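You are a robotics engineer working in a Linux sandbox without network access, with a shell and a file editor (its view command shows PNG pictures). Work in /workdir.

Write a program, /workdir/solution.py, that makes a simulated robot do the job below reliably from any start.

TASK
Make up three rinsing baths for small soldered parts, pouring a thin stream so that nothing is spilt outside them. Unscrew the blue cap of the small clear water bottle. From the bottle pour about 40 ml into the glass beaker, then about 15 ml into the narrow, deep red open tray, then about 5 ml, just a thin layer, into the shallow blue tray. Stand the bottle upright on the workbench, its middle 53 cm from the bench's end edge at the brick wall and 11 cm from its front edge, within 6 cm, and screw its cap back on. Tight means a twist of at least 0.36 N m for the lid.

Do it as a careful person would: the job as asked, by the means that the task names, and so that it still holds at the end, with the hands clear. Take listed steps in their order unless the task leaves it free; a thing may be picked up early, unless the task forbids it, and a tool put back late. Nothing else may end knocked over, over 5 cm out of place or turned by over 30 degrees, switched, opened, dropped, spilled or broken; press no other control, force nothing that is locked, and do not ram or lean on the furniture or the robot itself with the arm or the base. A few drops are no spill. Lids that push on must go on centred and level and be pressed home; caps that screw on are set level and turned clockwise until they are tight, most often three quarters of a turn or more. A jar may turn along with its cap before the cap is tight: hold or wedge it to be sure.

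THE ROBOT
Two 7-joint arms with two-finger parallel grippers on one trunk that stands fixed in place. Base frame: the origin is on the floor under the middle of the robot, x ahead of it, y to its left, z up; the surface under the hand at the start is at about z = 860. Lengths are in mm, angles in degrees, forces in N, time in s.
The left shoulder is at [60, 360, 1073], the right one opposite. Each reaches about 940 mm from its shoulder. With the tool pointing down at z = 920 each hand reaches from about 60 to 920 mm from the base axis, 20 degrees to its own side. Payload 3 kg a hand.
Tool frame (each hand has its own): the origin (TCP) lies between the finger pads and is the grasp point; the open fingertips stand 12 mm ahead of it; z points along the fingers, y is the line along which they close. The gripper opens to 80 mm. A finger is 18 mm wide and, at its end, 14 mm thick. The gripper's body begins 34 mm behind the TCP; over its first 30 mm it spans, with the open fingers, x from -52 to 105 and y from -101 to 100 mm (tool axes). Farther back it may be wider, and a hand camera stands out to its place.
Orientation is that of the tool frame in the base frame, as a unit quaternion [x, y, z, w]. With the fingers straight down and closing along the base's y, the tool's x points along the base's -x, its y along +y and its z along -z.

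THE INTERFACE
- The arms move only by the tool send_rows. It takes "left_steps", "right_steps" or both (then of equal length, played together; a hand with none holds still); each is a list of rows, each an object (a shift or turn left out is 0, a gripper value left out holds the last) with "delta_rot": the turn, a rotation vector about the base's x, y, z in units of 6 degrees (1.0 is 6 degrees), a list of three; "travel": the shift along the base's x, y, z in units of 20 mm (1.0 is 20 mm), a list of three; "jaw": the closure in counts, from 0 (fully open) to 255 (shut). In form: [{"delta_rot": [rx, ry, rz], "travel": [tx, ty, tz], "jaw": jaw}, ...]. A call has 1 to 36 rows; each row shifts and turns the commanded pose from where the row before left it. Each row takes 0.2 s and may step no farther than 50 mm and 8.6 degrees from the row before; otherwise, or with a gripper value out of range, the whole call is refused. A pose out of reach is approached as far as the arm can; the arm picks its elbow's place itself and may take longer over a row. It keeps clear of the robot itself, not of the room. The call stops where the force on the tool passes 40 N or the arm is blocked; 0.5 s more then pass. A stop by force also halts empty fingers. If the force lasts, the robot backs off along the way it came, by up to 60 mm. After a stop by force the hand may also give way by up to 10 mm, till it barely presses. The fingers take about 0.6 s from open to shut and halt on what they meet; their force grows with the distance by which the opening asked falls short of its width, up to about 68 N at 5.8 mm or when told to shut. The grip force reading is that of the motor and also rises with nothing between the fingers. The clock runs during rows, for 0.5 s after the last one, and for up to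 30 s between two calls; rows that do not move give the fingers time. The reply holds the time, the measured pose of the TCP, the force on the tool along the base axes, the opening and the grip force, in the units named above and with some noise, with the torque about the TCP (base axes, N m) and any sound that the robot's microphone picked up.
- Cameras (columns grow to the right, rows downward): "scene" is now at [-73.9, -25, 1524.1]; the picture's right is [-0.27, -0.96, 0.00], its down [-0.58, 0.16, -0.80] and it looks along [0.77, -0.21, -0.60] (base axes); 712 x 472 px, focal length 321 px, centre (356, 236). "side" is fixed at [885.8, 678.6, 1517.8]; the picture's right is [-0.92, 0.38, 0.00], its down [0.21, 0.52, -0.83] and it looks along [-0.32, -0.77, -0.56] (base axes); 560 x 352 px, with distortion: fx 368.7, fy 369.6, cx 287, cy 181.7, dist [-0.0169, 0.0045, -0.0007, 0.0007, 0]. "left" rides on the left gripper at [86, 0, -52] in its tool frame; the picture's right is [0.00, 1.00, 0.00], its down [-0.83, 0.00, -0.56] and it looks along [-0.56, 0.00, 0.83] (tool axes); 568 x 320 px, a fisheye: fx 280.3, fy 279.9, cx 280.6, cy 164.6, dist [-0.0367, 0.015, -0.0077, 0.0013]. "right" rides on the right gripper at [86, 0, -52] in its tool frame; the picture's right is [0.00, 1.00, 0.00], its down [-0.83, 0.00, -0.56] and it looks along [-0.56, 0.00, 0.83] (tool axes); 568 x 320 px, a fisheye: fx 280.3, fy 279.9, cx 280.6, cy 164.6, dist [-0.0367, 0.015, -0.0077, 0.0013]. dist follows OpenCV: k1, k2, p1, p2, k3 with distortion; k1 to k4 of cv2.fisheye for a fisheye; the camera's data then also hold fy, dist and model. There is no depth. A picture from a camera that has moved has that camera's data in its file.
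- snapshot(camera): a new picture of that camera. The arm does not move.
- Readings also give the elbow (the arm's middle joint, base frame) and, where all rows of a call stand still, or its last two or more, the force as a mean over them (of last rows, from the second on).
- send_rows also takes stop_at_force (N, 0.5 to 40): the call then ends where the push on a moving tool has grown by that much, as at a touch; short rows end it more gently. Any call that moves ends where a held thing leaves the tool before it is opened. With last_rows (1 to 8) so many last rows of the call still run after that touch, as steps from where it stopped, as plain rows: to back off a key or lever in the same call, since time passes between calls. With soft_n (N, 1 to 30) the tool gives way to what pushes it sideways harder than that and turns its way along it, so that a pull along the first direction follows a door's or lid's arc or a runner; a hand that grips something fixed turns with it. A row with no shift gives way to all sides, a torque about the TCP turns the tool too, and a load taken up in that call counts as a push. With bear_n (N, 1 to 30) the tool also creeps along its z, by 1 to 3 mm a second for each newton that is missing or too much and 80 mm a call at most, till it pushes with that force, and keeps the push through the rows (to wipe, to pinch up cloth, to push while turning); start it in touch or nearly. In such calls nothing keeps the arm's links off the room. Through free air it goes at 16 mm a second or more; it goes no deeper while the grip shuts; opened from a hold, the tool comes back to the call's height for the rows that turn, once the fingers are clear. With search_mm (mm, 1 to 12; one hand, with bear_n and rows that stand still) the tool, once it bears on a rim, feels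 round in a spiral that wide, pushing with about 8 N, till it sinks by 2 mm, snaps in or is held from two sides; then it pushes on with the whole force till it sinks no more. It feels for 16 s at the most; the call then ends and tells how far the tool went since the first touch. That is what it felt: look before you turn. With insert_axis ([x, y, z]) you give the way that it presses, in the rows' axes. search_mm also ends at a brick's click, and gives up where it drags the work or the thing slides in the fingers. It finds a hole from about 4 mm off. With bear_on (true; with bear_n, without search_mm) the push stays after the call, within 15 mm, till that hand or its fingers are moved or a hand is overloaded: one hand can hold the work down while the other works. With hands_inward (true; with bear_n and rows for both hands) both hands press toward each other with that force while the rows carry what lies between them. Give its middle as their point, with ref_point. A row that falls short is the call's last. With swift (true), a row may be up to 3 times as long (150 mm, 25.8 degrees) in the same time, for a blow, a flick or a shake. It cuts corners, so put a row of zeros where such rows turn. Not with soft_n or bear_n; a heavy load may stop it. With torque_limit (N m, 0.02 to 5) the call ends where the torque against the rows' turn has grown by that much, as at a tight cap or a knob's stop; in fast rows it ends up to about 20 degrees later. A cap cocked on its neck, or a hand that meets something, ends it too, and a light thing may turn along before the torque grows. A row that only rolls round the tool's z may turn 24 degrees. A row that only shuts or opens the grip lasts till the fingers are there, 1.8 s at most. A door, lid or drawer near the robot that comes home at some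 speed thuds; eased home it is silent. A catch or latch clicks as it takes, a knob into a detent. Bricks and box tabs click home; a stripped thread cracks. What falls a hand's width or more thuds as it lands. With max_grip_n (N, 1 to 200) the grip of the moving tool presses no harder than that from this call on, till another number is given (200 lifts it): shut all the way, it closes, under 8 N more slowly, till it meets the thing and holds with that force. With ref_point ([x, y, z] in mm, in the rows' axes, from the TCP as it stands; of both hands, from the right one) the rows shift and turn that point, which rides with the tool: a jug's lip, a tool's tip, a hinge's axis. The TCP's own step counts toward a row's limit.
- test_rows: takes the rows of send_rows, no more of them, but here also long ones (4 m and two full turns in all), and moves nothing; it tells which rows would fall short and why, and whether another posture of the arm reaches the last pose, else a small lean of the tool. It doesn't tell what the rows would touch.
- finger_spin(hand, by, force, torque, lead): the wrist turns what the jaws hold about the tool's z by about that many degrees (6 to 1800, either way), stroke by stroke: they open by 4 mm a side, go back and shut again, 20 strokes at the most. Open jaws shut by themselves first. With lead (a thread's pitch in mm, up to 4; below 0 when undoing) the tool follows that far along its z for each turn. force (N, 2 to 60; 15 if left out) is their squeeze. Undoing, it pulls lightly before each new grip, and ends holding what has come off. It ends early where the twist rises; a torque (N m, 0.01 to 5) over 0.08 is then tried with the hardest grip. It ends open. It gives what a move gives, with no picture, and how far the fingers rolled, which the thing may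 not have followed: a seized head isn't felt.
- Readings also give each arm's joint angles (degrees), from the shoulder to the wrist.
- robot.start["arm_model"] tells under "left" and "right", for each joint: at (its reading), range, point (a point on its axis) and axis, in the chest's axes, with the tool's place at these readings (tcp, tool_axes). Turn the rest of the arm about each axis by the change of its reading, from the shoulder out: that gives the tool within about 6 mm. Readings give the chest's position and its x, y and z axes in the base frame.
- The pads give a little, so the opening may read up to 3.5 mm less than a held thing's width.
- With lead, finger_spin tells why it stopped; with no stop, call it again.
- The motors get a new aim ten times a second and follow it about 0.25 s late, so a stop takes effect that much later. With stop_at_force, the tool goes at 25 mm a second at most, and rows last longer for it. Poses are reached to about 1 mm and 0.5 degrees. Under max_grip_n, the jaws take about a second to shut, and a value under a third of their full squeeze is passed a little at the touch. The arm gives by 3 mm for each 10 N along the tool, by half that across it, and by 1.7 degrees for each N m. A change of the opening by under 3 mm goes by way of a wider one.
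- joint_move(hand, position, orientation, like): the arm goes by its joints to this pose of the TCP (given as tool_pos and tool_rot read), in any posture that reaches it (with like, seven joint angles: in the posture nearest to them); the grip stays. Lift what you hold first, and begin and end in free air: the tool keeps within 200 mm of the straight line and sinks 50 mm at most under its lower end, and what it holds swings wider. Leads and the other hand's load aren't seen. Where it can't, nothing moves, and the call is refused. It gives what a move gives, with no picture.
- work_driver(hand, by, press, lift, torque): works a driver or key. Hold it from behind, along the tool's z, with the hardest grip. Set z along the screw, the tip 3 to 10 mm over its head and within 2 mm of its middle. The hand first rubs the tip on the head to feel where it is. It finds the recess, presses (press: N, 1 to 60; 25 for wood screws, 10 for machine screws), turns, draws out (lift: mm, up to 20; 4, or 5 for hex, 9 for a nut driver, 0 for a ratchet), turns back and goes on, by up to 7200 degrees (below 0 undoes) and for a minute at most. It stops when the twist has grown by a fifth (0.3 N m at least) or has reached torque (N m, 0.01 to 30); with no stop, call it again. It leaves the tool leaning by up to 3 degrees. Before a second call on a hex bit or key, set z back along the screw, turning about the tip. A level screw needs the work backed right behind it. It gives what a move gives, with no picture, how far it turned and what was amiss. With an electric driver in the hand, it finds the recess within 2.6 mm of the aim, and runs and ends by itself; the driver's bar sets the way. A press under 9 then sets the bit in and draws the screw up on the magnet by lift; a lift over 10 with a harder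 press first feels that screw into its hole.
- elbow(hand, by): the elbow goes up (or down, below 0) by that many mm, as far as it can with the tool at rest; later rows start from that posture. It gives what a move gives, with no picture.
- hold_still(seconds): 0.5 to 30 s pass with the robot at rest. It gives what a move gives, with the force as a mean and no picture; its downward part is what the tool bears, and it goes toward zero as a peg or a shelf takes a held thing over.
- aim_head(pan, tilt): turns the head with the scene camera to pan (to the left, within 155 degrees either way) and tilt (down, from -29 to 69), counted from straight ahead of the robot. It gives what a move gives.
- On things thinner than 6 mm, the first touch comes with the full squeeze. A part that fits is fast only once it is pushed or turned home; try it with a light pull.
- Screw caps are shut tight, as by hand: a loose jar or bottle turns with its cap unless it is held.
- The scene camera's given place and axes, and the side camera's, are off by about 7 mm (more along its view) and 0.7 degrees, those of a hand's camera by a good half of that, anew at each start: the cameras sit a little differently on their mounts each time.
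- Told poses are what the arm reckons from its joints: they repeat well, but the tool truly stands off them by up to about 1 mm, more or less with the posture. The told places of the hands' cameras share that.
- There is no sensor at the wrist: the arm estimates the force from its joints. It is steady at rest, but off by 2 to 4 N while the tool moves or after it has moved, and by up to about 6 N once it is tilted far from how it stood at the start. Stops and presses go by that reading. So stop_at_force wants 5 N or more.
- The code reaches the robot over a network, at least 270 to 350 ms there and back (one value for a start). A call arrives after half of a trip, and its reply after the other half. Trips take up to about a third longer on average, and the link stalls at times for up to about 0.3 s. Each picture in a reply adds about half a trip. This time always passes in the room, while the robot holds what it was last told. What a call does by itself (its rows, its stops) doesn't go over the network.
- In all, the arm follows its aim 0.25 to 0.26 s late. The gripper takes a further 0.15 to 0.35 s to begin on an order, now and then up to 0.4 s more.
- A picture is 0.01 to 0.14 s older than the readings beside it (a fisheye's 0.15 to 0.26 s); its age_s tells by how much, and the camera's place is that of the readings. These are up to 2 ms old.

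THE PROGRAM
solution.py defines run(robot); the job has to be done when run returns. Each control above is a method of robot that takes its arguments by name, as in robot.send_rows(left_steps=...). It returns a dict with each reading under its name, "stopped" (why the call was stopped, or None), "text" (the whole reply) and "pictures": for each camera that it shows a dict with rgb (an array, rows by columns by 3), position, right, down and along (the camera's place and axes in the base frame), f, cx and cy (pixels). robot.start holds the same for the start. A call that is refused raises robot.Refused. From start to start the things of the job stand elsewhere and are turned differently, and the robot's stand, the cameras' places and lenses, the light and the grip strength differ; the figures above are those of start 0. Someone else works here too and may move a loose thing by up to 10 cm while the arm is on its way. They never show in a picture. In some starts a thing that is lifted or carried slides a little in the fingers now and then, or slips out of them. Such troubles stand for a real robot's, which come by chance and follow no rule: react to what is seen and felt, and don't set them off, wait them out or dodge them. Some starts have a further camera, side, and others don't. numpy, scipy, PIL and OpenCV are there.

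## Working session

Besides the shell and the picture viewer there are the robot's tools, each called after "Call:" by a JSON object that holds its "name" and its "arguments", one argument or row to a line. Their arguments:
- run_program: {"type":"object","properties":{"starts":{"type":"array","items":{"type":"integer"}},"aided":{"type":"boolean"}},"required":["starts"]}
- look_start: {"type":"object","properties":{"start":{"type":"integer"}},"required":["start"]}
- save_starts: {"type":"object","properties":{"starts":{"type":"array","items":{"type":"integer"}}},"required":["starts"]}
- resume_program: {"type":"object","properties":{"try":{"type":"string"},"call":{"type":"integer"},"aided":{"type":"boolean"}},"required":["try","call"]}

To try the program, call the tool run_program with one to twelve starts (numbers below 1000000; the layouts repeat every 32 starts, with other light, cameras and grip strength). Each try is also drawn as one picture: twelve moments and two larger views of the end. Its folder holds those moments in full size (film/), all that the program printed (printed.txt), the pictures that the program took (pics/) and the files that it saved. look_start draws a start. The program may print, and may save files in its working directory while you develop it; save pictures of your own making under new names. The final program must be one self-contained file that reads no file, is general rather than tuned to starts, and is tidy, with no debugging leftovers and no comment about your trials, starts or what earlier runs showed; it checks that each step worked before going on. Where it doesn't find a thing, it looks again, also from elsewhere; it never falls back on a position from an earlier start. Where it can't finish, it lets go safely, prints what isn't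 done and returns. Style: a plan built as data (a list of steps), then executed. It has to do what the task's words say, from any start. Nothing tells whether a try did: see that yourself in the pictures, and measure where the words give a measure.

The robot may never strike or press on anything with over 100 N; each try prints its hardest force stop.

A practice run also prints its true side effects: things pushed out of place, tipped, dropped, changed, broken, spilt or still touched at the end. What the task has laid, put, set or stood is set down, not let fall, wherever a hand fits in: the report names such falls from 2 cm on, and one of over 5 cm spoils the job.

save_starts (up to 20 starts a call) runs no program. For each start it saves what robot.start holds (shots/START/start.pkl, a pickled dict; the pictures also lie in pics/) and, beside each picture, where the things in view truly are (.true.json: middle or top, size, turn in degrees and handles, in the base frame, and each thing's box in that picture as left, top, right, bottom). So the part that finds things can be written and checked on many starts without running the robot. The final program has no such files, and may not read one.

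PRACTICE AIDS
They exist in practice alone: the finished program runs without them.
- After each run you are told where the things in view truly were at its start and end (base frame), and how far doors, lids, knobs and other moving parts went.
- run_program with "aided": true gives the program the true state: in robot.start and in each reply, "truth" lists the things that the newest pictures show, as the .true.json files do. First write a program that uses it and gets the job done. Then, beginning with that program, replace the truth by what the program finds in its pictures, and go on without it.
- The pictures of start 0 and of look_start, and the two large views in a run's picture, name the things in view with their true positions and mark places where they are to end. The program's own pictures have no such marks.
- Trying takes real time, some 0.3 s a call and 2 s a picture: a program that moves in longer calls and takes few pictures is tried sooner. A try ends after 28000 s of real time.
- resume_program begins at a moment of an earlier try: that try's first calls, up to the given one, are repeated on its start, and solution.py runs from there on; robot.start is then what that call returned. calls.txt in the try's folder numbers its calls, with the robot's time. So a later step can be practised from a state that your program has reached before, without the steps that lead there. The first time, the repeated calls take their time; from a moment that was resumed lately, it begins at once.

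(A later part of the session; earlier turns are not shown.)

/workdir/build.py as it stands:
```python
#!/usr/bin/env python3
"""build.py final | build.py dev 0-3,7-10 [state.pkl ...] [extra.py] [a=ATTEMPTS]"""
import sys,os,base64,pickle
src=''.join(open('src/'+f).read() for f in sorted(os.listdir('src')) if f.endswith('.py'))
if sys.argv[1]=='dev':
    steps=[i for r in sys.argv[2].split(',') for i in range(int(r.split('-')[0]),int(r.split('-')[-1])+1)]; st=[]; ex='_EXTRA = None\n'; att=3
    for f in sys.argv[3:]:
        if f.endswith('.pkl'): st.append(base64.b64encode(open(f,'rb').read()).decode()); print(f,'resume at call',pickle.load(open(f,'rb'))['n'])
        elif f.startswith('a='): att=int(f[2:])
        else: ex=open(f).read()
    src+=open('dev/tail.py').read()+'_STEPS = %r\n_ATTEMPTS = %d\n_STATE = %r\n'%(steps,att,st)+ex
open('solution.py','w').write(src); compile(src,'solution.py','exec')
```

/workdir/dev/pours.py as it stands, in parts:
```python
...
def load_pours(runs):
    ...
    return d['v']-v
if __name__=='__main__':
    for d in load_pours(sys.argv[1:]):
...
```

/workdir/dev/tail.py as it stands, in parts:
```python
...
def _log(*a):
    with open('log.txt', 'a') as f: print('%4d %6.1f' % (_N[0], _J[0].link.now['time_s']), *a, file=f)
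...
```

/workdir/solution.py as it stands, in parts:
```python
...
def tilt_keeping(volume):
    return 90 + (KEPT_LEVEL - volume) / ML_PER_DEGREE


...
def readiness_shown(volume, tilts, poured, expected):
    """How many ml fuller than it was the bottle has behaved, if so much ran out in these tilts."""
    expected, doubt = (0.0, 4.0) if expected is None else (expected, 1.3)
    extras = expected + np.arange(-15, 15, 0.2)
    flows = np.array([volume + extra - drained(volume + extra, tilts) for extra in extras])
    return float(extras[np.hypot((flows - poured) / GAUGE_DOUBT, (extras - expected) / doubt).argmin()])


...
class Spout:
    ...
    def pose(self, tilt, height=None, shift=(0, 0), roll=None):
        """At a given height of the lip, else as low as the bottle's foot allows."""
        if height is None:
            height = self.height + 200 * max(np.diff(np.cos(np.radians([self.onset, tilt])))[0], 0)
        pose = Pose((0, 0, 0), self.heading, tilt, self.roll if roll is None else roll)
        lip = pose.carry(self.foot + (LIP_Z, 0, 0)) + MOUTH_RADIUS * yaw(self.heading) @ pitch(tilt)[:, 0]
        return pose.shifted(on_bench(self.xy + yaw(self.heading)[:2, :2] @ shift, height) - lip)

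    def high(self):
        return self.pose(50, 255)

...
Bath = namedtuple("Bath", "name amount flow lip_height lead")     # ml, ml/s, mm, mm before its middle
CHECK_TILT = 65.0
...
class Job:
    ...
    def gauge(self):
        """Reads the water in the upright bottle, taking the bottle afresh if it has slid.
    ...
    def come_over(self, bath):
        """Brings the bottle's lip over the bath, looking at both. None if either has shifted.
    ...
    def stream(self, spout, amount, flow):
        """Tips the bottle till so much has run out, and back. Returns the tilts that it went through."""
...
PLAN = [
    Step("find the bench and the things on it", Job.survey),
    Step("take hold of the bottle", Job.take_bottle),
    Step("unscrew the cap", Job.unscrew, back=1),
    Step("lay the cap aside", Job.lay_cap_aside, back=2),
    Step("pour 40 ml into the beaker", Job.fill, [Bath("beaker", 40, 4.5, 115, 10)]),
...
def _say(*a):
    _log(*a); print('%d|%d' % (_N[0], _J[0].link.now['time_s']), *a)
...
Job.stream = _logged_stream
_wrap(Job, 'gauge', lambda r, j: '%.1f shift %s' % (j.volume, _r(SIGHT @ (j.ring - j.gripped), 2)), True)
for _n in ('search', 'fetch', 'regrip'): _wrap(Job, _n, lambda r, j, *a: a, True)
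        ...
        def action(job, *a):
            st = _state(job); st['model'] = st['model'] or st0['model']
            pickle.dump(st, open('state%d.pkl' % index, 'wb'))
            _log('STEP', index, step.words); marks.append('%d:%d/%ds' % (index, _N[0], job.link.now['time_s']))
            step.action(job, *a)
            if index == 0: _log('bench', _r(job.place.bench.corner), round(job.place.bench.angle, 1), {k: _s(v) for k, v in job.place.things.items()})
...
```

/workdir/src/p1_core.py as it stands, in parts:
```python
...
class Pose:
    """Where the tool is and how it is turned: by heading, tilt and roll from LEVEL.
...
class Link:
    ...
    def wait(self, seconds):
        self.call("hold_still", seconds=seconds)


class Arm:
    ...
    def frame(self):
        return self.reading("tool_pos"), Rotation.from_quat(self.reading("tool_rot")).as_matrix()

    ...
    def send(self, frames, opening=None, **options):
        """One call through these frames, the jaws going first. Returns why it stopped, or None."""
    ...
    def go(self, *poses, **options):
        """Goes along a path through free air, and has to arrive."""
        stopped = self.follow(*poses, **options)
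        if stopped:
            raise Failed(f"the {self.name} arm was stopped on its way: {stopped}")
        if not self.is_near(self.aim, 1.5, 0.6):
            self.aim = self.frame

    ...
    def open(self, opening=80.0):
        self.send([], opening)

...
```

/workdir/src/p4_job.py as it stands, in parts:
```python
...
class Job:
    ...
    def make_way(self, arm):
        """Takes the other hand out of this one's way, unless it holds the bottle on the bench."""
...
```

View /workdir/runs/025_start96/film.png

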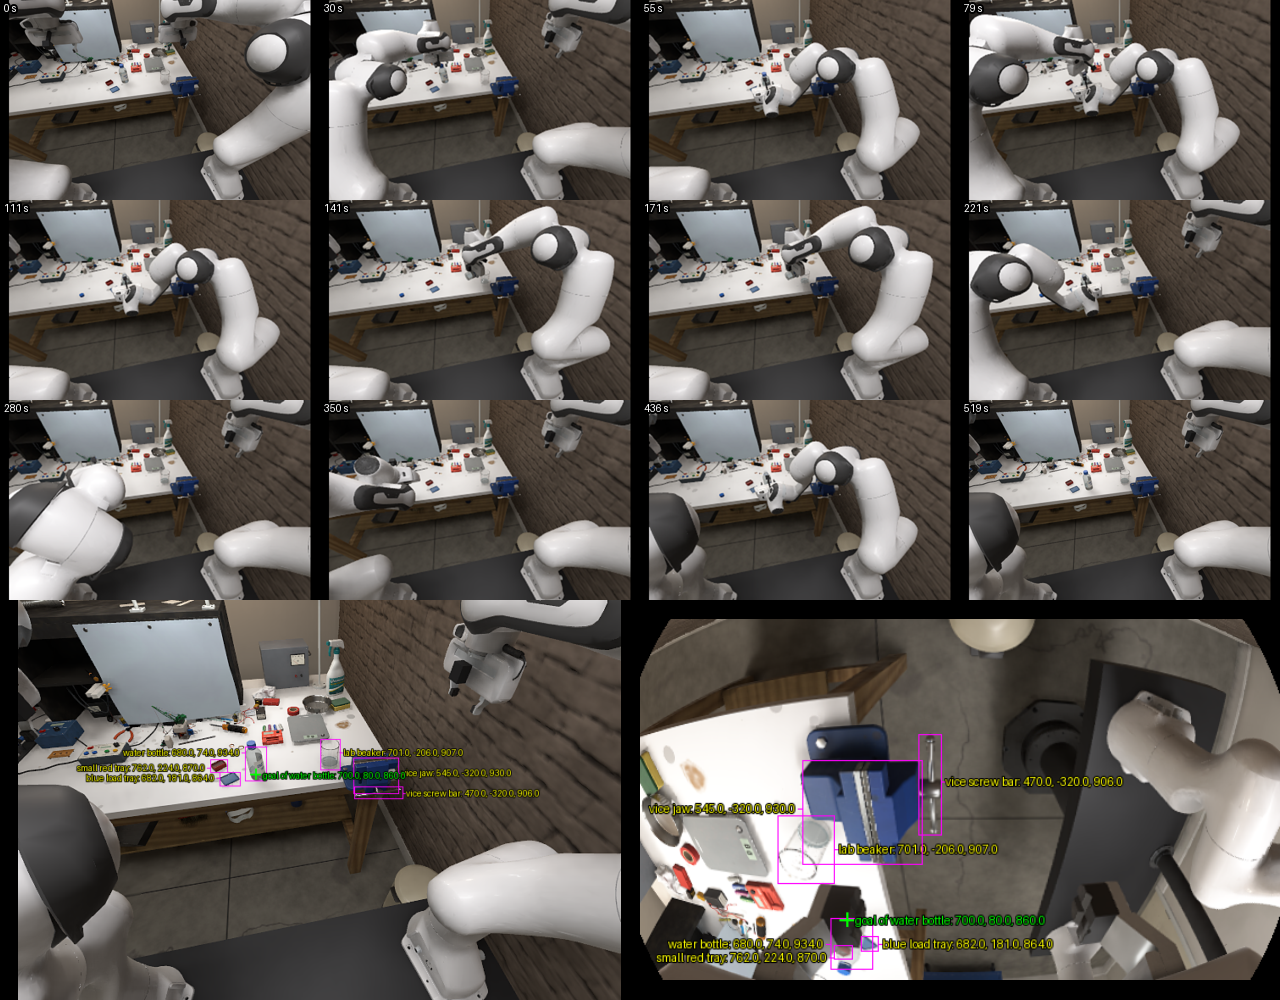

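```bash
cd /workdir && cat > dev/x3.py <<'EOF'
def _EXTRA(job):
    out=[]
    for arm,place,head in ((job.right,(620,-150,1080),-5),(job.left,(640,150,1060),6)):
        job.make_way(arm)
        arm.go(Pose(place,head,50)); arm.go(Pose(place,head,65),mm=25,degrees=3)
        def rec(tag,cmd):
            q=job.link.now[arm.name+'_tool_rot']
            out.append((arm.name,tag,job.link.now['time_s'],cmd,arm.tilt,job.link.now[arm.name+'_joint angles']))
            _log(arm.name,tag,'cmd %.2f err %.2f'%(cmd,arm.tilt-cmd),q,np.round(arm.frame[0]-arm.aim[0],2))
        def tip(ts,tag):
            ps=[Pose(np.array(place)+(ts_-85)*np.array([-1.2,0,-0.3]),head,ts_) for ts_ in ts]
            arm.send([(p.place,p.rot) for p in ps]); rec(tag,ts[-1])
        for rep in range(3):
            tip(np.linspace(67,85,10),'ramp')
            tip(np.linspace(85.4,88,8),'slow')
            job.link.wait(0.5); rec('wait',88); job.link.wait(2); rec('wait2',88)
            tip([88]*3,'same'); tip([88]*3,'same')
            tip([88.1,88.2],'small'); tip([88.2],'same'); tip([88.3,88.4],'small'); tip([88.6,88.8],'small')
            job.link.wait(1); rec('wait',88.8)
            tip(88.8-np.array([1,2,3.5,5,6.5,8,9,9.5]),'back')
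            tip(np.linspace(77,65,5),'up')
        arm.at=Pose(arm.aim[0],head,65); arm.go(arm.rest)
    pickle.dump(out,open('x3.pkl','wb'))
EOF
python3 build.py dev 0 dev/x3.py; python3 - <<'EOF'
exec(open('/workdir/dev/pours.py').read().split("if __name__")[0])
for d in load_pours('015_start20 024_start82 024_start95 015_start7 017_start7 025_start96 025_start115 025_start101 025_start108'.split()):
    print(d['run'],d['n'],d['arm'],[(len(a),round(m-a[-1],2)) for t,m,a in d['tips']])
EOF
```

```text
015_start20 46 r [(10, np.float64(0.09)), (36, np.float64(0.05)), (29, np.float64(0.08)), (12, np.float64(0.24))]
015_start20 58 r [(12, np.float64(0.08)), (9, np.float64(0.27)), (15, np.float64(-0.11)), (12, np.float64(-0.03))]
015_start20 70 r [(13, np.float64(0.11)), (9, np.float64(-0.11)), (18, np.float64(0.16)), (12, np.float64(0.27))]
024_start82 60 r [(10, -0.02), (36, -0.17), (36, 0.21), (12, 0.11)]
024_start82 93 r [(13, 0.27), (8, -0.06), (13, -0.02), (12, 0.22)]
024_start82 105 r [(13, -0.14), (23, 0.09), (16, 0.39), (13, 0.16)]
024_start82 140 r [(14, -0.14), (8, -0.37), (26, 0.0), (13, 0.0)]
024_start82 152 r [(14, -0.3), (8, -0.08), (12, 0.06), (13, 0.27)]
024_start95 81 r [(11, 0.36), (36, -0.21), (36, -0.27), (12, 0.0)]
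024_start95 116 l [(13, -0.21), (21, -0.21), (27, 0.07), (13, -0.08)]
024_start95 128 l [(13, 0.05), (13, 0.18), (8, -0.12), (13, -0.02)]
015_start7 46 r [(10, np.float64(0.03)), (36, np.float64(-0.22)), (36, np.float64(0.11)), (12, np.float64(-0.04))]
017_start7 60 r [(13, -0.14), (22, -0.21), (27, 0.06), (13, -0.07)]
017_start7 74 r [(13, -0.28), (13, 0.01), (11, 0.0), (13, -0.01)]
025_start96 68 r [(10, 0.23), (36, 0.14), (27, 0.01), (12, 0.08)]
025_start96 80 r [(13, -0.36), (9, -0.27), (25, 0.09), (12, -0.31)]
025_start96 114 l [(13, -0.21), (20, -0.23), (28, 0.08), (13, -0.11)]
025_start96 160 l [(14, 0.29), (8, 0.26), (8, 0.34), (13, 0.18)]
025_start96 174 l [(14, -0.15), (10, -0.31), (24, -0.11), (13, -0.31)]
025_start115 64 r [(10, -0.02), (36, -0.43), (36, -0.04), (12, -0.02)]
025_start115 82 r [(12, -0.06), (8, 0.12), (11, 0.32), (12, 0.19)]
025_start115 94 r [(13, 0.22), (23, -0.3), (35, -0.17), (13, -0.3)]
025_start115 108 r [(14, 0.2), (13, 0.14), (9, 0.23), (13, 0.1)]
025_start115 122 r [(14, 0.09), (8, 0.02), (8, 0.1), (13, 0.41)]
025_start101 76 r [(10, -0.31), (36, 0.03), (30, 0.02), (12, -0.17)]
025_start101 88 r [(12, 0.12), (9, -0.14), (25, -0.03), (12, 0.01)]
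025_start101 123 r [(13, -0.13), (20, -0.08), (21, 0.02), (13, 0.07)]
025_start101 137 r [(13, 0.09), (9, 0.07), (15, -0.03), (13, 0.08)]
025_start101 163 r [(14, -0.29), (13, -0.37), (31, -0.04), (13, 0.27)]
025_start101 209 l [(14, -0.01), (8, -0.16), (9, 0.19), (13, 0.07)]
025_start101 223 l [(14, 0.11), (10, -0.19), (17, -0.01), (13, -0.06)]
025_start108 84 r [(10, -0.1), (36, -0.36), (36, 0.09), (12, -0.01)]
025_start108 139 l [(13, -0.06), (20, -0.17), (25, 0.25), (13, 0.01)]
025_start108 175 r [(14, -0.45), (8, -0.44), (36, -0.1), (13, -0.31)]
```

Call:
{"name": "run_program", "arguments": {
  "starts": [96]
}}

```text
start 96: the program ran to its end; ended at 160 s after 84 calls; force stops 0; side effects: none; picture: runs/026_start96/film.png
truly, at the start (base frame, mm): water bottle middle [768.0, 103.0, 934.0], turned -18.0 degrees; lab beaker middle [701.0, -206.0, 907.0], turned 143.0 degrees; small red tray middle [762.0, 224.0, 870.0], turned 35.0 degrees; blue load tray middle [682.0, 181.0, 864.0], turned -62.0 degrees; workbench right end top [780.0, -120.0, 860.0], turned -90.0 degrees; vice jaw middle [545.0, -320.0, 930.0], slid to 0.0 (shut 0.0, open 80.0); vice screw bar middle [470.0, -320.0, 906.0], turned to 0.0 degrees (shut 0.0, open 200.0); lid middle [768.0, 103.0, 1003.0], turned -18.0 degrees; parts scale tare button middle [879.0, -215.0, 879.0], slid to -0.0 (shut 0.0, open 2.0)
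truly, at the end (base frame, mm): water bottle middle [768.0, 103.0, 934.0], turned -18.0 degrees; lab beaker middle [701.0, -206.0, 907.0], turned 143.0 degrees; small red tray middle [762.0, 224.0, 870.0], turned 35.0 degrees; blue load tray middle [682.0, 181.0, 864.0], turned -62.0 degrees; workbench right end top [780.0, -120.0, 860.0], turned -90.0 degrees; vice jaw middle [545.0, -320.0, 930.0], slid to 0.0 (shut 0.0, open 80.0); vice screw bar middle [470.0, -320.0, 906.0], turned to 0.0 degrees (shut 0.0, open 200.0)
truly, parts that move: vice jaw slides from 0 (shut) to 80 (open) mm: 0 at the start, 0 to 0 on the way, 0 at the end; vice screw bar turns from 0 (shut) to 200 (open) degrees: 0 at the start, 0 to 0 on the way, 0 at the end; parts scale tare button slides from 0 (shut) to 2 (open) mm: -0 at the start, -0 to -0 on the way, -0 at the end
```

```bash
cd /workdir && grep 'cmd' runs/026_start96/log.txt | cut -c1-120; grep -i -n 'rot\|tool' runs/026_start96/calls.txt | head -3; ls runs/026_start96; tail -3 runs/026_start96/calls.txt | cut -c1-600
```

```text
   3   10.7 right ramp cmd 85.00 err -0.16 [0.998, -0.04, 0.045, 0.0] [0.3 0.1 0.4]
   4   13.1 right slow cmd 88.00 err -0.29 [0.999, -0.04, 0.02, -0.001] [1.2 0.3 0. ]
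   5   14.4 right wait cmd 88.00 err -0.29 [0.999, -0.041, 0.02, -0.001] [1.3 0.3 0.2]
   6   17.2 right wait2 cmd 88.00 err -0.29 [0.999, -0.041, 0.02, -0.001] [1.2 0.3 0.2]
   7   18.6 right same cmd 88.00 err -0.29 [0.999, -0.041, 0.02, -0.001] [1.2 0.3 0.2]
   8   20.0 right same cmd 88.00 err -0.29 [0.999, -0.041, 0.02, -0.001] [1.2 0.3 0.2]
   9   21.2 right small cmd 88.20 err -0.14 [0.999, -0.04, 0.017, -0.002] [ 0.54  0.3  -0.24]
  10   22.2 right same cmd 88.20 err -0.02 [0.999, -0.041, 0.016, -0.002] [ 0.44  0.3  -0.24]
  11   23.4 right small cmd 88.40 err -0.22 [0.999, -0.04, 0.016, -0.002] [ 0.68  0.3  -0.18]
  12   24.6 right small cmd 88.80 err -0.17 [0.999, -0.04, 0.012, -0.002] [ 1.36  0.3  -0.06]
  13   26.4 right wait cmd 88.80 err -0.17 [0.999, -0.04, 0.012, -0.002] [ 1.36  0.3  -0.06]
  14   28.8 right back cmd 79.30 err -0.21 [0.995, -0.041, 0.095, 0.004] [1.36 0.2  0.79]
  15   30.8 right up cmd 65.00 err -0.08 [0.975, -0.042, 0.217, 0.007] [0.9 0.1 0.4]
  16   33.5 right ramp cmd 85.00 err -0.16 [0.998, -0.041, 0.045, 0.001] [0.9 0.5 0.8]
  17   35.9 right slow cmd 88.00 err -0.41 [0.999, -0.042, 0.021, 0.001] [ 1.8 -0.2  0.5]
  18   37.2 right wait cmd 88.00 err -0.41 [0.999, -0.042, 0.021, 0.001] [ 1.8 -0.2  0.6]
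  19   40.0 right wait2 cmd 88.00 err -0.41 [0.999, -0.042, 0.021, 0.001] [ 1.8 -0.2  0.6]
  20   41.4 right same cmd 88.00 err -0.41 [0.999, -0.042, 0.021, 0.001] [ 1.8 -0.2  0.6]
  21   42.8 right same cmd 88.00 err -0.41 [0.999, -0.042, 0.021, 0.001] [ 1.8 -0.2  0.6]
  22   44.0 right small cmd 88.20 err -0.15 [0.999, -0.042, 0.017, 0.0] [1.24 0.   0.46]
  23   45.0 right same cmd 88.20 err -0.15 [0.999, -0.042, 0.017, 0.0] [1.14 0.   0.46]
  24   46.2 right small cmd 88.40 err -0.35 [0.999, -0.042, 0.017, 0.0] [1.38 0.   0.52]
  25   47.4 right small cmd 88.80 err -0.17 [0.999, -0.042, 0.012, 0.0] [2.06 0.   0.64]
  26   49.2 right wait cmd 88.80 err -0.17 [0.999, -0.042, 0.012, 0.0] [1.96 0.   0.64]
  27   51.6 right back cmd 79.30 err 0.02 [0.995, -0.043, 0.093, 0.004] [ 1.96 -0.4   0.79]
  28   53.4 right up cmd 65.00 err -0.31 [0.975, -0.043, 0.219, 0.008] [1.7 0.7 1.1]
  29   56.2 right ramp cmd 85.00 err -0.15 [0.998, -0.04, 0.045, -0.001] [ 1.1 -0.2  0.2]
  30   58.6 right slow cmd 88.00 err -0.28 [0.999, -0.044, 0.02, -0.001] [2.2 0.1 0.6]
  31   59.9 right wait cmd 88.00 err -0.28 [0.999, -0.044, 0.02, -0.002] [2.2 0.2 0.9]
  32   62.7 right wait2 cmd 88.00 err -0.28 [0.999, -0.044, 0.02, -0.002] [2.3 0.2 0.8]
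  33   64.1 right same cmd 88.00 err -0.28 [0.999, -0.044, 0.02, -0.002] [2.3 0.2 0.8]
  34   65.5 right same cmd 88.00 err -0.28 [0.999, -0.044, 0.02, -0.002] [2.3 0.2 0.8]
  35   66.7 right small cmd 88.20 err -0.15 [0.999, -0.044, 0.017, 0.001] [1.74 0.3  0.96]
  36   67.7 right same cmd 88.20 err -0.15 [0.999, -0.044, 0.017, 0.001] [1.84 0.   1.06]
  37   68.9 right small cmd 88.40 err -0.35 [0.999, -0.044, 0.017, 0.001] [2.08 0.   1.12]
  38   70.1 right small cmd 88.80 err -0.29 [0.999, -0.044, 0.013, 0.0] [2.06 0.1  0.24]
  39   72.0 right wait cmd 88.80 err -0.29 [0.999, -0.044, 0.013, 0.0] [2.06 0.1  0.44]
  40   74.4 right back cmd 79.30 err -0.21 [0.995, -0.043, 0.095, 0.005] [ 2.26 -0.7   1.59]
  41   76.2 right up cmd 65.00 err -0.20 [0.975, -0.043, 0.218, 0.008] [2.2 0.1 1. ]
  45   90.8 left ramp cmd 85.00 err -0.05 [0.998, 0.051, 0.044, -0.002] [-0.7  0.1  0.1]
  46   93.2 left slow cmd 88.00 err -0.08 [0.998, 0.054, 0.018, -0.003] [-0.1 -0.6  0. ]
  47   94.5 left wait cmd 88.00 err -0.08 [0.998, 0.054, 0.018, -0.003] [-0.1 -0.5 -0.1]
  48   97.3 left wait2 cmd 88.00 err -0.08 [0.998, 0.054, 0.018, -0.003] [-0.1 -0.5 -0.1]
  49   98.7 left same cmd 88.00 err -0.08 [0.998, 0.054, 0.018, -0.003] [-0.1 -0.5 -0.1]
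  50  100.2 left same cmd 88.00 err -0.08 [0.998, 0.054, 0.018, -0.003] [-0.1 -0.5 -0.1]
  51  101.3 left small cmd 88.20 err -0.28 [0.998, 0.054, 0.018, -0.003] [ 0.14 -0.5  -0.04]
  52  102.4 left same cmd 88.20 err -0.28 [0.998, 0.054, 0.018, -0.003] [ 0.14 -0.5  -0.04]
  53  103.6 left small cmd 88.40 err 0.11 [0.998, 0.054, 0.013, 0.0] [ 0.48 -0.3   0.02]
  54  104.8 left small cmd 88.80 err -0.29 [0.998, 0.054, 0.013, 0.0] [ 0.46 -0.3  -0.06]
  55  106.6 left wait cmd 88.80 err -0.29 [0.998, 0.054, 0.013, 0.0] [ 0.36 -0.3  -0.06]
  56  109.0 left back cmd 79.30 err 0.37 [0.995, 0.052, 0.09, -0.004] [ 0.66 -0.2  -0.41]
  57  110.8 left up cmd 65.00 err 0.14 [0.975, 0.053, 0.215, -0.01] [0.4 0.1 0.4]
  58  113.6 left ramp cmd 85.00 err -0.04 [0.998, 0.052, 0.044, -0.001] [ 0.7 -0.2  0.5]
  59  116.0 left slow cmd 88.00 err 0.06 [0.998, 0.052, 0.017, 0.001] [ 0.4 -0.1  0.1]
  60  117.3 left wait cmd 88.00 err 0.06 [0.998, 0.052, 0.017, 0.001] [0.8 0.1 0.2]
  61  120.1 left wait2 cmd 88.00 err 0.06 [0.998, 0.052, 0.017, 0.001] [0.8 0.2 0.2]
  62  121.5 left same cmd 88.00 err 0.06 [0.998, 0.052, 0.017, 0.001] [0.8 0.1 0.2]
  63  122.9 left same cmd 88.00 err 0.06 [0.998, 0.052, 0.017, 0.001] [0.8 0.2 0.2]
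  64  124.1 left small cmd 88.20 err -0.14 [0.998, 0.052, 0.017, 0.001] [1.04 0.1  0.26]
  65  125.1 left same cmd 88.20 err -0.14 [0.998, 0.052, 0.017, 0.001] [1.04 0.1  0.26]
  66  126.3 left small cmd 88.40 err -0.01 [0.999, 0.052, 0.014, -0.001] [0.48 0.4  0.22]
  67  127.5 left small cmd 88.80 err 0.05 [0.999, 0.052, 0.01, -0.001] [0.86 0.4  0.44]
  68  129.3 left wait cmd 88.80 err 0.05 [0.999, 0.052, 0.01, -0.001] [1.06 0.4  0.44]
  69  131.7 left back cmd 79.30 err 0.36 [0.994, 0.053, 0.09, -0.003] [0.16 0.   0.49]
  70  133.5 left up cmd 65.00 err 0.13 [0.975, 0.053, 0.215, -0.011] [ 1.1 -0.1  1.1]
  71  136.3 left ramp cmd 85.00 err -0.04 [0.998, 0.053, 0.044, -0.001] [1.3 0.2 0.6]
  72  138.7 left slow cmd 88.00 err -0.05 [0.998, 0.053, 0.018, 0.001] [1.4 0.2 0.6]
  73  140.0 left wait cmd 88.00 err -0.05 [0.998, 0.053, 0.018, 0.001] [1.4 0.2 0.7]
  74  142.8 left wait2 cmd 88.00 err -0.05 [0.998, 0.053, 0.018, 0.001] [1.4 0.2 0.7]
  75  144.2 left same cmd 88.00 err -0.05 [0.998, 0.053, 0.018, 0.001] [1.4 0.2 0.7]
  76  145.6 left same cmd 88.00 err -0.05 [0.998, 0.053, 0.018, 0.001] [1.4 0.2 0.7]
  77  146.8 left small cmd 88.20 err 0.19 [0.998, 0.053, 0.014, -0.001] [1.74 0.1  0.66]
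  78  147.8 left same cmd 88.20 err 0.19 [0.998, 0.053, 0.014, -0.001] [1.74 0.1  0.76]
  79  149.0 left small cmd 88.40 err -0.01 [0.998, 0.053, 0.014, -0.001] [1.08 0.1  0.72]
  80  150.2 left small cmd 88.80 err 0.16 [0.999, 0.053, 0.009, -0.001] [1.66 0.1  0.74]
  81  152.0 left wait cmd 88.80 err 0.16 [0.999, 0.053, 0.009, -0.001] [1.66 0.1  0.84]
  82  154.4 left back cmd 79.30 err 0.12 [0.994, 0.053, 0.092, -0.005] [ 1.06 -0.4   0.19]
  83  156.2 left up cmd 65.00 err 0.26 [0.975, 0.054, 0.214, -0.009] [ 1.6 -0.1  1.2]
calls.txt
film
film.png
log.txt
pics
printed.txt
solution.py
x3.pkl
82 154.4 s send_rows
83 156.2 s send_rows
84 159.6 s send_rows
```

```bash
cd /workdir && cat > dev/fit2.py <<'EOF'
exec(open('/workdir/dev/pours.py').read().split("if __name__")[0])
V=lambda l:(l-1.75)*2.206
FIX={('015_start20',46):(70.02,55.91),('015_start20',58):(55.91,54.35),('015_start20',70):(54.35,52.69),('024_start82',93):(53.38,50.76),('024_start82',140):(42.52,41.41),('024_start82',152):(41.41,40.46),
('024_start95',81):(69.39,50.84),('024_start95',116):(50.40,43.87),('024_start95',128):(43.87,41.88),('015_start7',46):(69.83,53.53),('017_start7',60):(53.53,46.28),('017_start7',74):(46.28,44.38)}
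def data(runs):
    D=[]
    for d in load_pours(runs):
        if d['regrip']: continue
        if (d['run'],d['n']) in FIX: d['v'],d['after']=map(V,FIX[d['run'],d['n']])
        d['grip']=(d['run'][4:],d['arm'],round(d['lean'],3)); D.append(d)
    return D
D=data('015_start20 024_start82 024_start95 015_start7 017_start7 025_start96 025_start115 025_start101 025_start108'.split())
grips=sorted({d['grip'] for d in D})
def sim(d,delta,tau,p,k,w,bias=-0.1):
    (t0,m0,a),(t1,m1,b),(t2,m2,c)=d['tips'][:3]; e=m1-b[-1]; gap=max(t2-t1-0.2*len(c),0.5)
    H=[(0.2,x) for x in b]+[(gap/4,b[-1])]*4+[(0.2,x) for x in c]
    v=d['v']
    for dt,x in H:
        x=x+d['lean']+(bias+w*(e-bias) if abs(x-b[-1])<0.01 else bias)
        for _ in range(2): v-=10/tau*(max(v+delta-(90-k*(x-90)),0)/10)**p*dt/2
    return d['v']-v
def fit(free,show=False):
    base=dict(tau=3.4,p=1.0,k=8.65,w=1.0); base.update({k:v for k,v in free.items() if v is not None}); names=[k for k,v in free.items() if v is None]
    def res(x):
        P=dict(base,**dict(zip(names,x))); dl=x[len(names):]
        return np.r_[[sim(d,dl[grips.index(d['grip'])],**P)-(d['v']-d['after']) for d in D],(dl-dl.mean())*0.15]
    f=least_squares(res,np.r_[[base[k] for k in names],np.zeros(len(grips))]); r=f.fun[:len(D)]
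    print(free,dict(zip(names,f.x.round(2))),'rms %.2f'%np.sqrt((r**2).sum()/(len(D)-len(f.x))),'deltas',f.x[len(names):].round(1))
    if show:
        for d,x in zip(D,r): print('  ',d['grip'],d['n'],'got %.1f res %.1f err %.2f'%(d['v']-d['after'],-x,d['tips'][1][1]-d['tips'][1][2][-1]))
if __name__=='__main__':
    print(len(D),grips)
    fit({}); fit(dict(w=0)); fit(dict(w=None)); fit(dict(w=None,k=None)); fit(dict(w=None,k=None,tau=None)); fit(dict(w=None,k=None,tau=None,p=None),True)
EOF
python3 dev/fit2.py
```

```text
29 [('start101', 'l', 0.119), ('start101', 'r', 0.174), ('start101', 'r', 0.333), ('start108', 'l', 0.036), ('start108', 'r', -0.03), ('start115', 'r', -0.157), ('start20', 'r', np.float64(0.324)), ('start7', 'r', np.float64(0.0)), ('start82', 'r', -0.0), ('start82', 'r', 0.322), ('start95', 'l', 0.162), ('start95', 'r', 0.002), ('start96', 'l', -0.273), ('start96', 'l', -0.04), ('start96', 'r', -0.063)]
{} {} rms 1.48 deltas [-4.6 -7.  -4.6  3.7 -0.1 -1.8 -9.2 -2.9  0.4  1.   0.8 -2.  -3.5  2.6
 -1.8]
{'w': 0} {} rms 1.61 deltas [-5.3 -6.9 -5.2  3.2 -0.3 -2.1 -8.7 -3.2  0.6 -0.6  0.4 -2.  -1.4  1.7
 -2.2]
{'w': None} {'w': np.float64(0.72)} rms 1.52 deltas [-4.8 -6.9 -4.7  3.6 -0.2 -1.8 -9.1 -3.   0.4  0.6  0.7 -2.  -2.9  2.4
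 -1.9]
{'w': None, 'k': None} {'w': np.float64(0.75), 'k': np.float64(9.13)} rms 1.54 deltas [-5.2 -5.7 -4.8  3.8  0.8 -1.3 -8.2 -2.4  1.2  0.5  0.7 -1.2 -3.2  2.5
 -1. ]
{'w': None, 'k': None, 'tau': None} {'w': np.float64(0.11), 'k': np.float64(9.27), 'tau': np.float64(0.95)} rms 1.45 deltas [ -7.8  -9.1  -7.1   0.6  -1.8  -3.8 -11.6  -5.   -3.5  -2.   -2.3  -4.
  -4.5  -0.4  -4.6]
{'w': None, 'k': None, 'tau': None, 'p': None} {'w': np.float64(0.04), 'k': np.float64(9.15), 'tau': np.float64(2.65), 'p': np.float64(0.37)} rms 1.45 deltas [ -7.9  -9.6  -7.3   0.8  -2.2  -4.  -12.   -5.3  -3.   -2.2  -2.3  -4.4
  -4.7  -0.5  -4.5]
   ('start20', 'r', np.float64(0.324)) 46 got 31.1 res 2.2 err 0.05
   ('start20', 'r', np.float64(0.324)) 58 got 3.4 res -0.5 err 0.27
   ('start20', 'r', np.float64(0.324)) 70 got 3.7 res -1.8 err -0.11
   ('start82', 'r', -0.0) 93 got 5.8 res -0.1 err -0.06
   ('start82', 'r', 0.322) 140 got 2.4 res 0.4 err -0.37
   ('start82', 'r', 0.322) 152 got 2.1 res -0.3 err -0.08
   ('start95', 'r', 0.002) 81 got 40.9 res 0.2 err -0.21
   ('start95', 'l', 0.162) 116 got 14.4 res 0.1 err -0.21
   ('start95', 'l', 0.162) 128 got 4.4 res -0.0 err 0.18
   ('start7', 'r', np.float64(0.0)) 46 got 36.0 res -1.3 err -0.22
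   ('start7', 'r', 0.0) 60 got 16.0 res 1.1 err -0.21
   ('start7', 'r', 0.0) 74 got 4.2 res 0.2 err 0.01
   ('start96', 'r', -0.063) 68 got 34.9 res -0.7 err 0.14
   ('start96', 'r', -0.063) 80 got 8.0 res 0.8 err -0.27
   ('start96', 'l', -0.04) 114 got 15.8 res 0.1 err -0.23
   ('start96', 'l', -0.273) 160 got 1.2 res -0.0 err 0.26
   ('start115', 'r', -0.157) 64 got 36.5 res -0.6 err -0.43
   ('start115', 'r', -0.157) 82 got 1.5 res -0.0 err 0.12
   ('start115', 'r', -0.157) 94 got 17.0 res 0.8 err -0.30
   ('start115', 'r', -0.157) 108 got 4.0 res -0.4 err 0.14
   ('start115', 'r', -0.157) 122 got 1.9 res 0.3 err 0.02
   ('start101', 'r', 0.174) 76 got 31.5 res 0.0 err 0.03
   ('start101', 'r', 0.333) 123 got 9.4 res 0.6 err -0.08
   ('start101', 'r', 0.333) 137 got 7.3 res 1.7 err 0.07
   ('start101', 'r', 0.333) 163 got 1.1 res -1.9 err -0.37
   ('start101', 'l', 0.119) 209 got -0.1 res -0.1 err -0.16
   ('start101', 'l', 0.119) 223 got 3.1 res 0.0 err -0.19
   ('start108', 'r', -0.03) 84 got 39.2 res 0.1 err -0.36
   ('start108', 'l', 0.036) 139 got 16.6 res -0.2 err -0.17
```

```bash
cd /workdir && cat > dev/x4.py <<'EOF'
def _EXTRA(job):
    for step in PLAN[:4]: step.action(job)
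    bath=Bath("beaker",40,4.5,115,10); arm=job.holder; out=[]
    job.gauge(); spout=None
    while spout is None: spout=job.come_over(bath)
    v=job.volume; tilts=job.stream(spout,14,4.5); job.gauge(); delta=readiness_shown(v,tilts,v-job.volume,None); _say('delta',delta)
    kinds=[(1.0,5),(2.0,1),(1.5,3),(3.0,1),(0.5,12),(2.0,3)]
    for n in range(30):
        if job.volume<84: break
        top,hold=kinds[n%len(kinds)]; v=job.volume; on=tilt_keeping(v+delta)-job.lean; grip=job.gripped
        arm.go(spout.high(),spout.pose(CHECK_TILT),mm=40,degrees=6)
        arm.go(*(spout.pose(t) for t in np.linspace(CHECK_TILT,on-3,6)),mm=10,degrees=2.5); m0=arm.tilt-(on-3)
        up=list(np.arange(top,-2.9,-1.25)[::-1]); T=on+np.array(up+[top]*(hold-1)+list(top-np.array([1.25,2.5,4,5.5,7,8,8.5])))
        arm.send([(p.place,p.rot) for p in map(spout.pose,T)]); arm.at=spout.pose(T[-1])
        arm.go(spout.pose(CHECK_TILT),spout.high(),mm=35,degrees=5)
        job.gauge()
        out.append(dict(v=v,after=job.volume,T=T,lean=job.lean,top=top,hold=hold,same=grip is job.gripped,ring=job.ring,delta=delta,m0=m0)); pickle.dump(out,open('x4.pkl','wb'))
        _log('PULSE',top,hold,'%.2f'%(v-job.volume))
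    print([(d['top'],d['hold'],round(float(d['v']-d['after']),1)) for d in out])
EOF
sed -i "s/_r(SIGHT @ (j.ring - j.gripped), 2)), True)/_r(SIGHT @ (j.ring - j.gripped), 2)), not os.environ.get('Q') and True)/" /dev/null; python3 build.py dev 0 dev/x4.py; sed -i "s/_r(SIGHT @ (j.ring - j.gripped), 2)), True)/_r(SIGHT @ (j.ring - j.gripped), 2)), False)/" solution.py
```

```text
sed: couldn't edit /dev/null: not a regular file
```

Call:
{"name": "run_program", "arguments": {
  "starts": [115,7]
}}

```text
start 115: the program ran to its end; ended at 947 s after 388 calls; force stops 0; side effects: water bottle is still touched; picture: runs/027_start115/film.png
truly, at the start (base frame, mm): water bottle middle [679.0, -237.0, 934.0], turned 126.0 degrees; lab beaker middle [754.0, -397.0, 907.0], turned 150.0 degrees; small red tray middle [686.0, 194.0, 870.0], turned 65.0 degrees; blue load tray middle [678.0, -129.0, 864.0], turned 84.0 degrees; workbench right end top [780.0, -220.0, 860.0], turned -90.0 degrees; lid middle [679.0, -237.0, 1003.0], turned 126.0 degrees; vice jaw middle [545.0, -420.0, 930.0], slid to 0.0 (shut 0.0, open 80.0); vice screw bar middle [470.0, -420.0, 906.0], turned to 0.0 degrees (shut 0.0, open 200.0)
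truly, at the end (base frame, mm): water bottle middle [559.0, -197.0, 1088.0], turned 152.0 degrees; lab beaker middle [754.0, -397.0, 907.0], turned 150.0 degrees; small red tray middle [686.0, 194.0, 870.0], turned 65.0 degrees; blue load tray middle [678.0, -129.0, 864.0], turned 84.0 degrees; workbench right end top [780.0, -220.0, 860.0], turned -90.0 degrees; vice jaw middle [545.0, -420.0, 930.0], slid to 0.0 (shut 0.0, open 80.0); vice screw bar middle [470.0, -420.0, 906.0], turned to 0.0 degrees (shut 0.0, open 200.0); cell tester middle [915.0, -95.0, 871.0], turned -90.0 degrees; lid middle [658.0, 402.0, 868.0], turned 76.0 degrees; test button middle [935.0, -122.0, 884.0], slid to -0.0 (shut 0.0, open 3.0)
truly, parts that move: vice jaw slides from 0 (shut) to 80 (open) mm: 0 at the start, 0 to 0 on the way, 0 at the end; vice screw bar turns from 0 (shut) to 200 (open) degrees: 0 at the start, 0 to 0 on the way, 0 at the end; crane boom turns from 0 (shut) to 360 (open) degrees: -0 at the start, -0 to -0 on the way, -0 at the end; parts scale tare button slides from 0 (shut) to 2 (open) mm: -0 at the start, -0 to -0 on the way, -0 at the end; test button slides from 0 (shut) to 3 (open) mm: -0 at the start, -0 to -0 on the way, -0 at the end; hook down button slides from 0 (shut) to 3 (open) mm: -0 at the start, -0 to -0 on the way, -0 at the end; hook up button slides from 0 (shut) to 3 (open) mm: -0 at the start, -0 to -0 on the way, -0 at the end; speed dial turns from -60 (shut) to 60 (open) degrees: -0 at the start, -0 to -0 on the way, -0 at the end
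17|39   fetch (array([658.48198816, -17.56395381]),)
64|149   stream from 149.6 want 14.0 lean 0.11 ready None err -0.11 [12, 29]
67|155 delta 1.599999999999941
94|206   regrip ()
137|301   regrip ()
180|399   regrip ()
250|576   regrip ()
321|754   regrip ()
[(1.0, 5, 0.0), (2.0, 1, 0.0), (1.5, 3, 0.0), (3.0, 1, 0.0), (0.5, 12, 0.0), (2.0, 3, 0.0), (1.0, 5, 0.0), (2.0, 1, 0.0), (1.5, 3, 0.0), (3.0, 1, 0.0), (0.5, 12, 0.0), (2.0, 3, 0.0), (1.0, 5, 0.0), (2.0, 1, 0.0), (1.5, 3, 0.0), (3.0, 1, 0.0), (0.5, 12, 0.0), (2.0, 3, 0.0), (1.0, 5, 0.0), (2.0, 1, 0.0), (1.5, 3, 0.0), (3.0, 1, 0.0), (0.5, 12, 0.0), (2.0, 3, 0.0), (1.0, 5, 0.0), (2.0, 1, 0.0), (1.5, 3, 0.0), (3.0, 1, 0.0), (0.5, 12, 0.0), (2.0, 3, 0.0)]

start 7: the program ran to its end; ended at 840 s after 356 calls; force stops 1, the hardest at 40 N; side effects: water bottle is still touched; picture: runs/027_start7/film.png
truly, at the start (base frame, mm): water bottle middle [674.0, -77.0, 934.0], turned 164.0 degrees; lab beaker middle [736.0, -354.0, 907.0], turned -12.0 degrees; small red tray middle [744.0, 152.0, 870.0], turned -136.0 degrees; blue load tray middle [736.0, 58.0, 864.0], turned -6.0 degrees; workbench right end top [780.0, -220.0, 860.0], turned -90.0 degrees; lid middle [674.0, -77.0, 1003.0], turned 164.0 degrees; vice jaw middle [544.0, -420.0, 930.0], slid to 0.0 (shut 0.0, open 80.0); vice screw bar middle [470.0, -420.0, 906.0], turned to 0.0 degrees (shut 0.0, open 200.0)
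truly, at the end (base frame, mm): water bottle middle [559.0, -164.0, 1085.0], turned 164.0 degrees; lab beaker middle [736.0, -354.0, 907.0], turned -12.0 degrees; small red tray middle [744.0, 152.0, 870.0], turned -136.0 degrees; blue load tray middle [736.0, 58.0, 864.0], turned -6.0 degrees; workbench right end top [780.0, -220.0, 860.0], turned -90.0 degrees; vice jaw middle [544.0, -420.0, 930.0], slid to 0.0 (shut 0.0, open 80.0); vice screw bar middle [470.0, -420.0, 906.0], turned to 0.0 degrees (shut 0.0, open 200.0); parts scale tare button middle [879.0, -315.0, 879.0], slid to -0.0 (shut 0.0, open 2.0); cell tester middle [915.0, -95.0, 871.0], turned -90.0 degrees; test button middle [935.0, -122.0, 884.0], slid to -0.0 (shut 0.0, open 3.0); brass wire coil middle [880.0, 44.0, 862.0], turned 130.0 degrees
truly, parts that move: vice jaw slides from 0 (shut) to 80 (open) mm: 0 at the start, 0 to 0 on the way, 0 at the end; vice screw bar turns from 0 (shut) to 200 (open) degrees: 0 at the start, 0 to 0 on the way, 0 at the end; crane boom turns from 0 (shut) to 360 (open) degrees: -0 at the start, -0 to -0 on the way, -0 at the end; parts scale tare button slides from 0 (shut) to 2 (open) mm: -0 at the start, -0 to -0 on the way, -0 at the end; test button slides from 0 (shut) to 3 (open) mm: -0 at the start, -0 to -0 on the way, -0 at the end; crane hook turns from -100 (shut) to 100 (open) degrees: -0 at the start, -0 to -0 on the way, -0 at the end; hoist line slides from -44 (shut) to 69 (open) mm: 0 at the start, 0 to 0 on the way, 0 at the end
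53|118   stream from 150.2 want 14.0 lean 0.07 ready None err -0.13 [12, 30]
56|123 delta -4.000000000000039
136|324   regrip ()
213|514   regrip ()
345|813   regrip ()
[(1.0, 5, 0.0), (2.0, 1, 0.0), (1.5, 3, 0.0), (3.0, 1, 0.0), (0.5, 12, 0.0), (2.0, 3, 0.0), (1.0, 5, 0.0), (2.0, 1, 0.0), (1.5, 3, 0.0), (3.0, 1, 0.0), (0.5, 12, 0.0), (2.0, 3, 0.0), (1.0, 5, 0.0), (2.0, 1, 0.0), (1.5, 3, 0.0), (3.0, 1, 0.0), (0.5, 12, 0.0), (2.0, 3, 0.0), (1.0, 5, 0.0), (2.0, 1, 0.0), (1.5, 3, 0.0), (3.0, 1, 0.0), (0.5, 12, 0.0), (2.0, 3, 0.0), (1.0, 5, 0.0), (2.0, 1, 0.0), (1.5, 3, 0.0), (3.0, 1, 0.0), (0.5, 12, 0.0), (2.0, 3, 0.0)]
```

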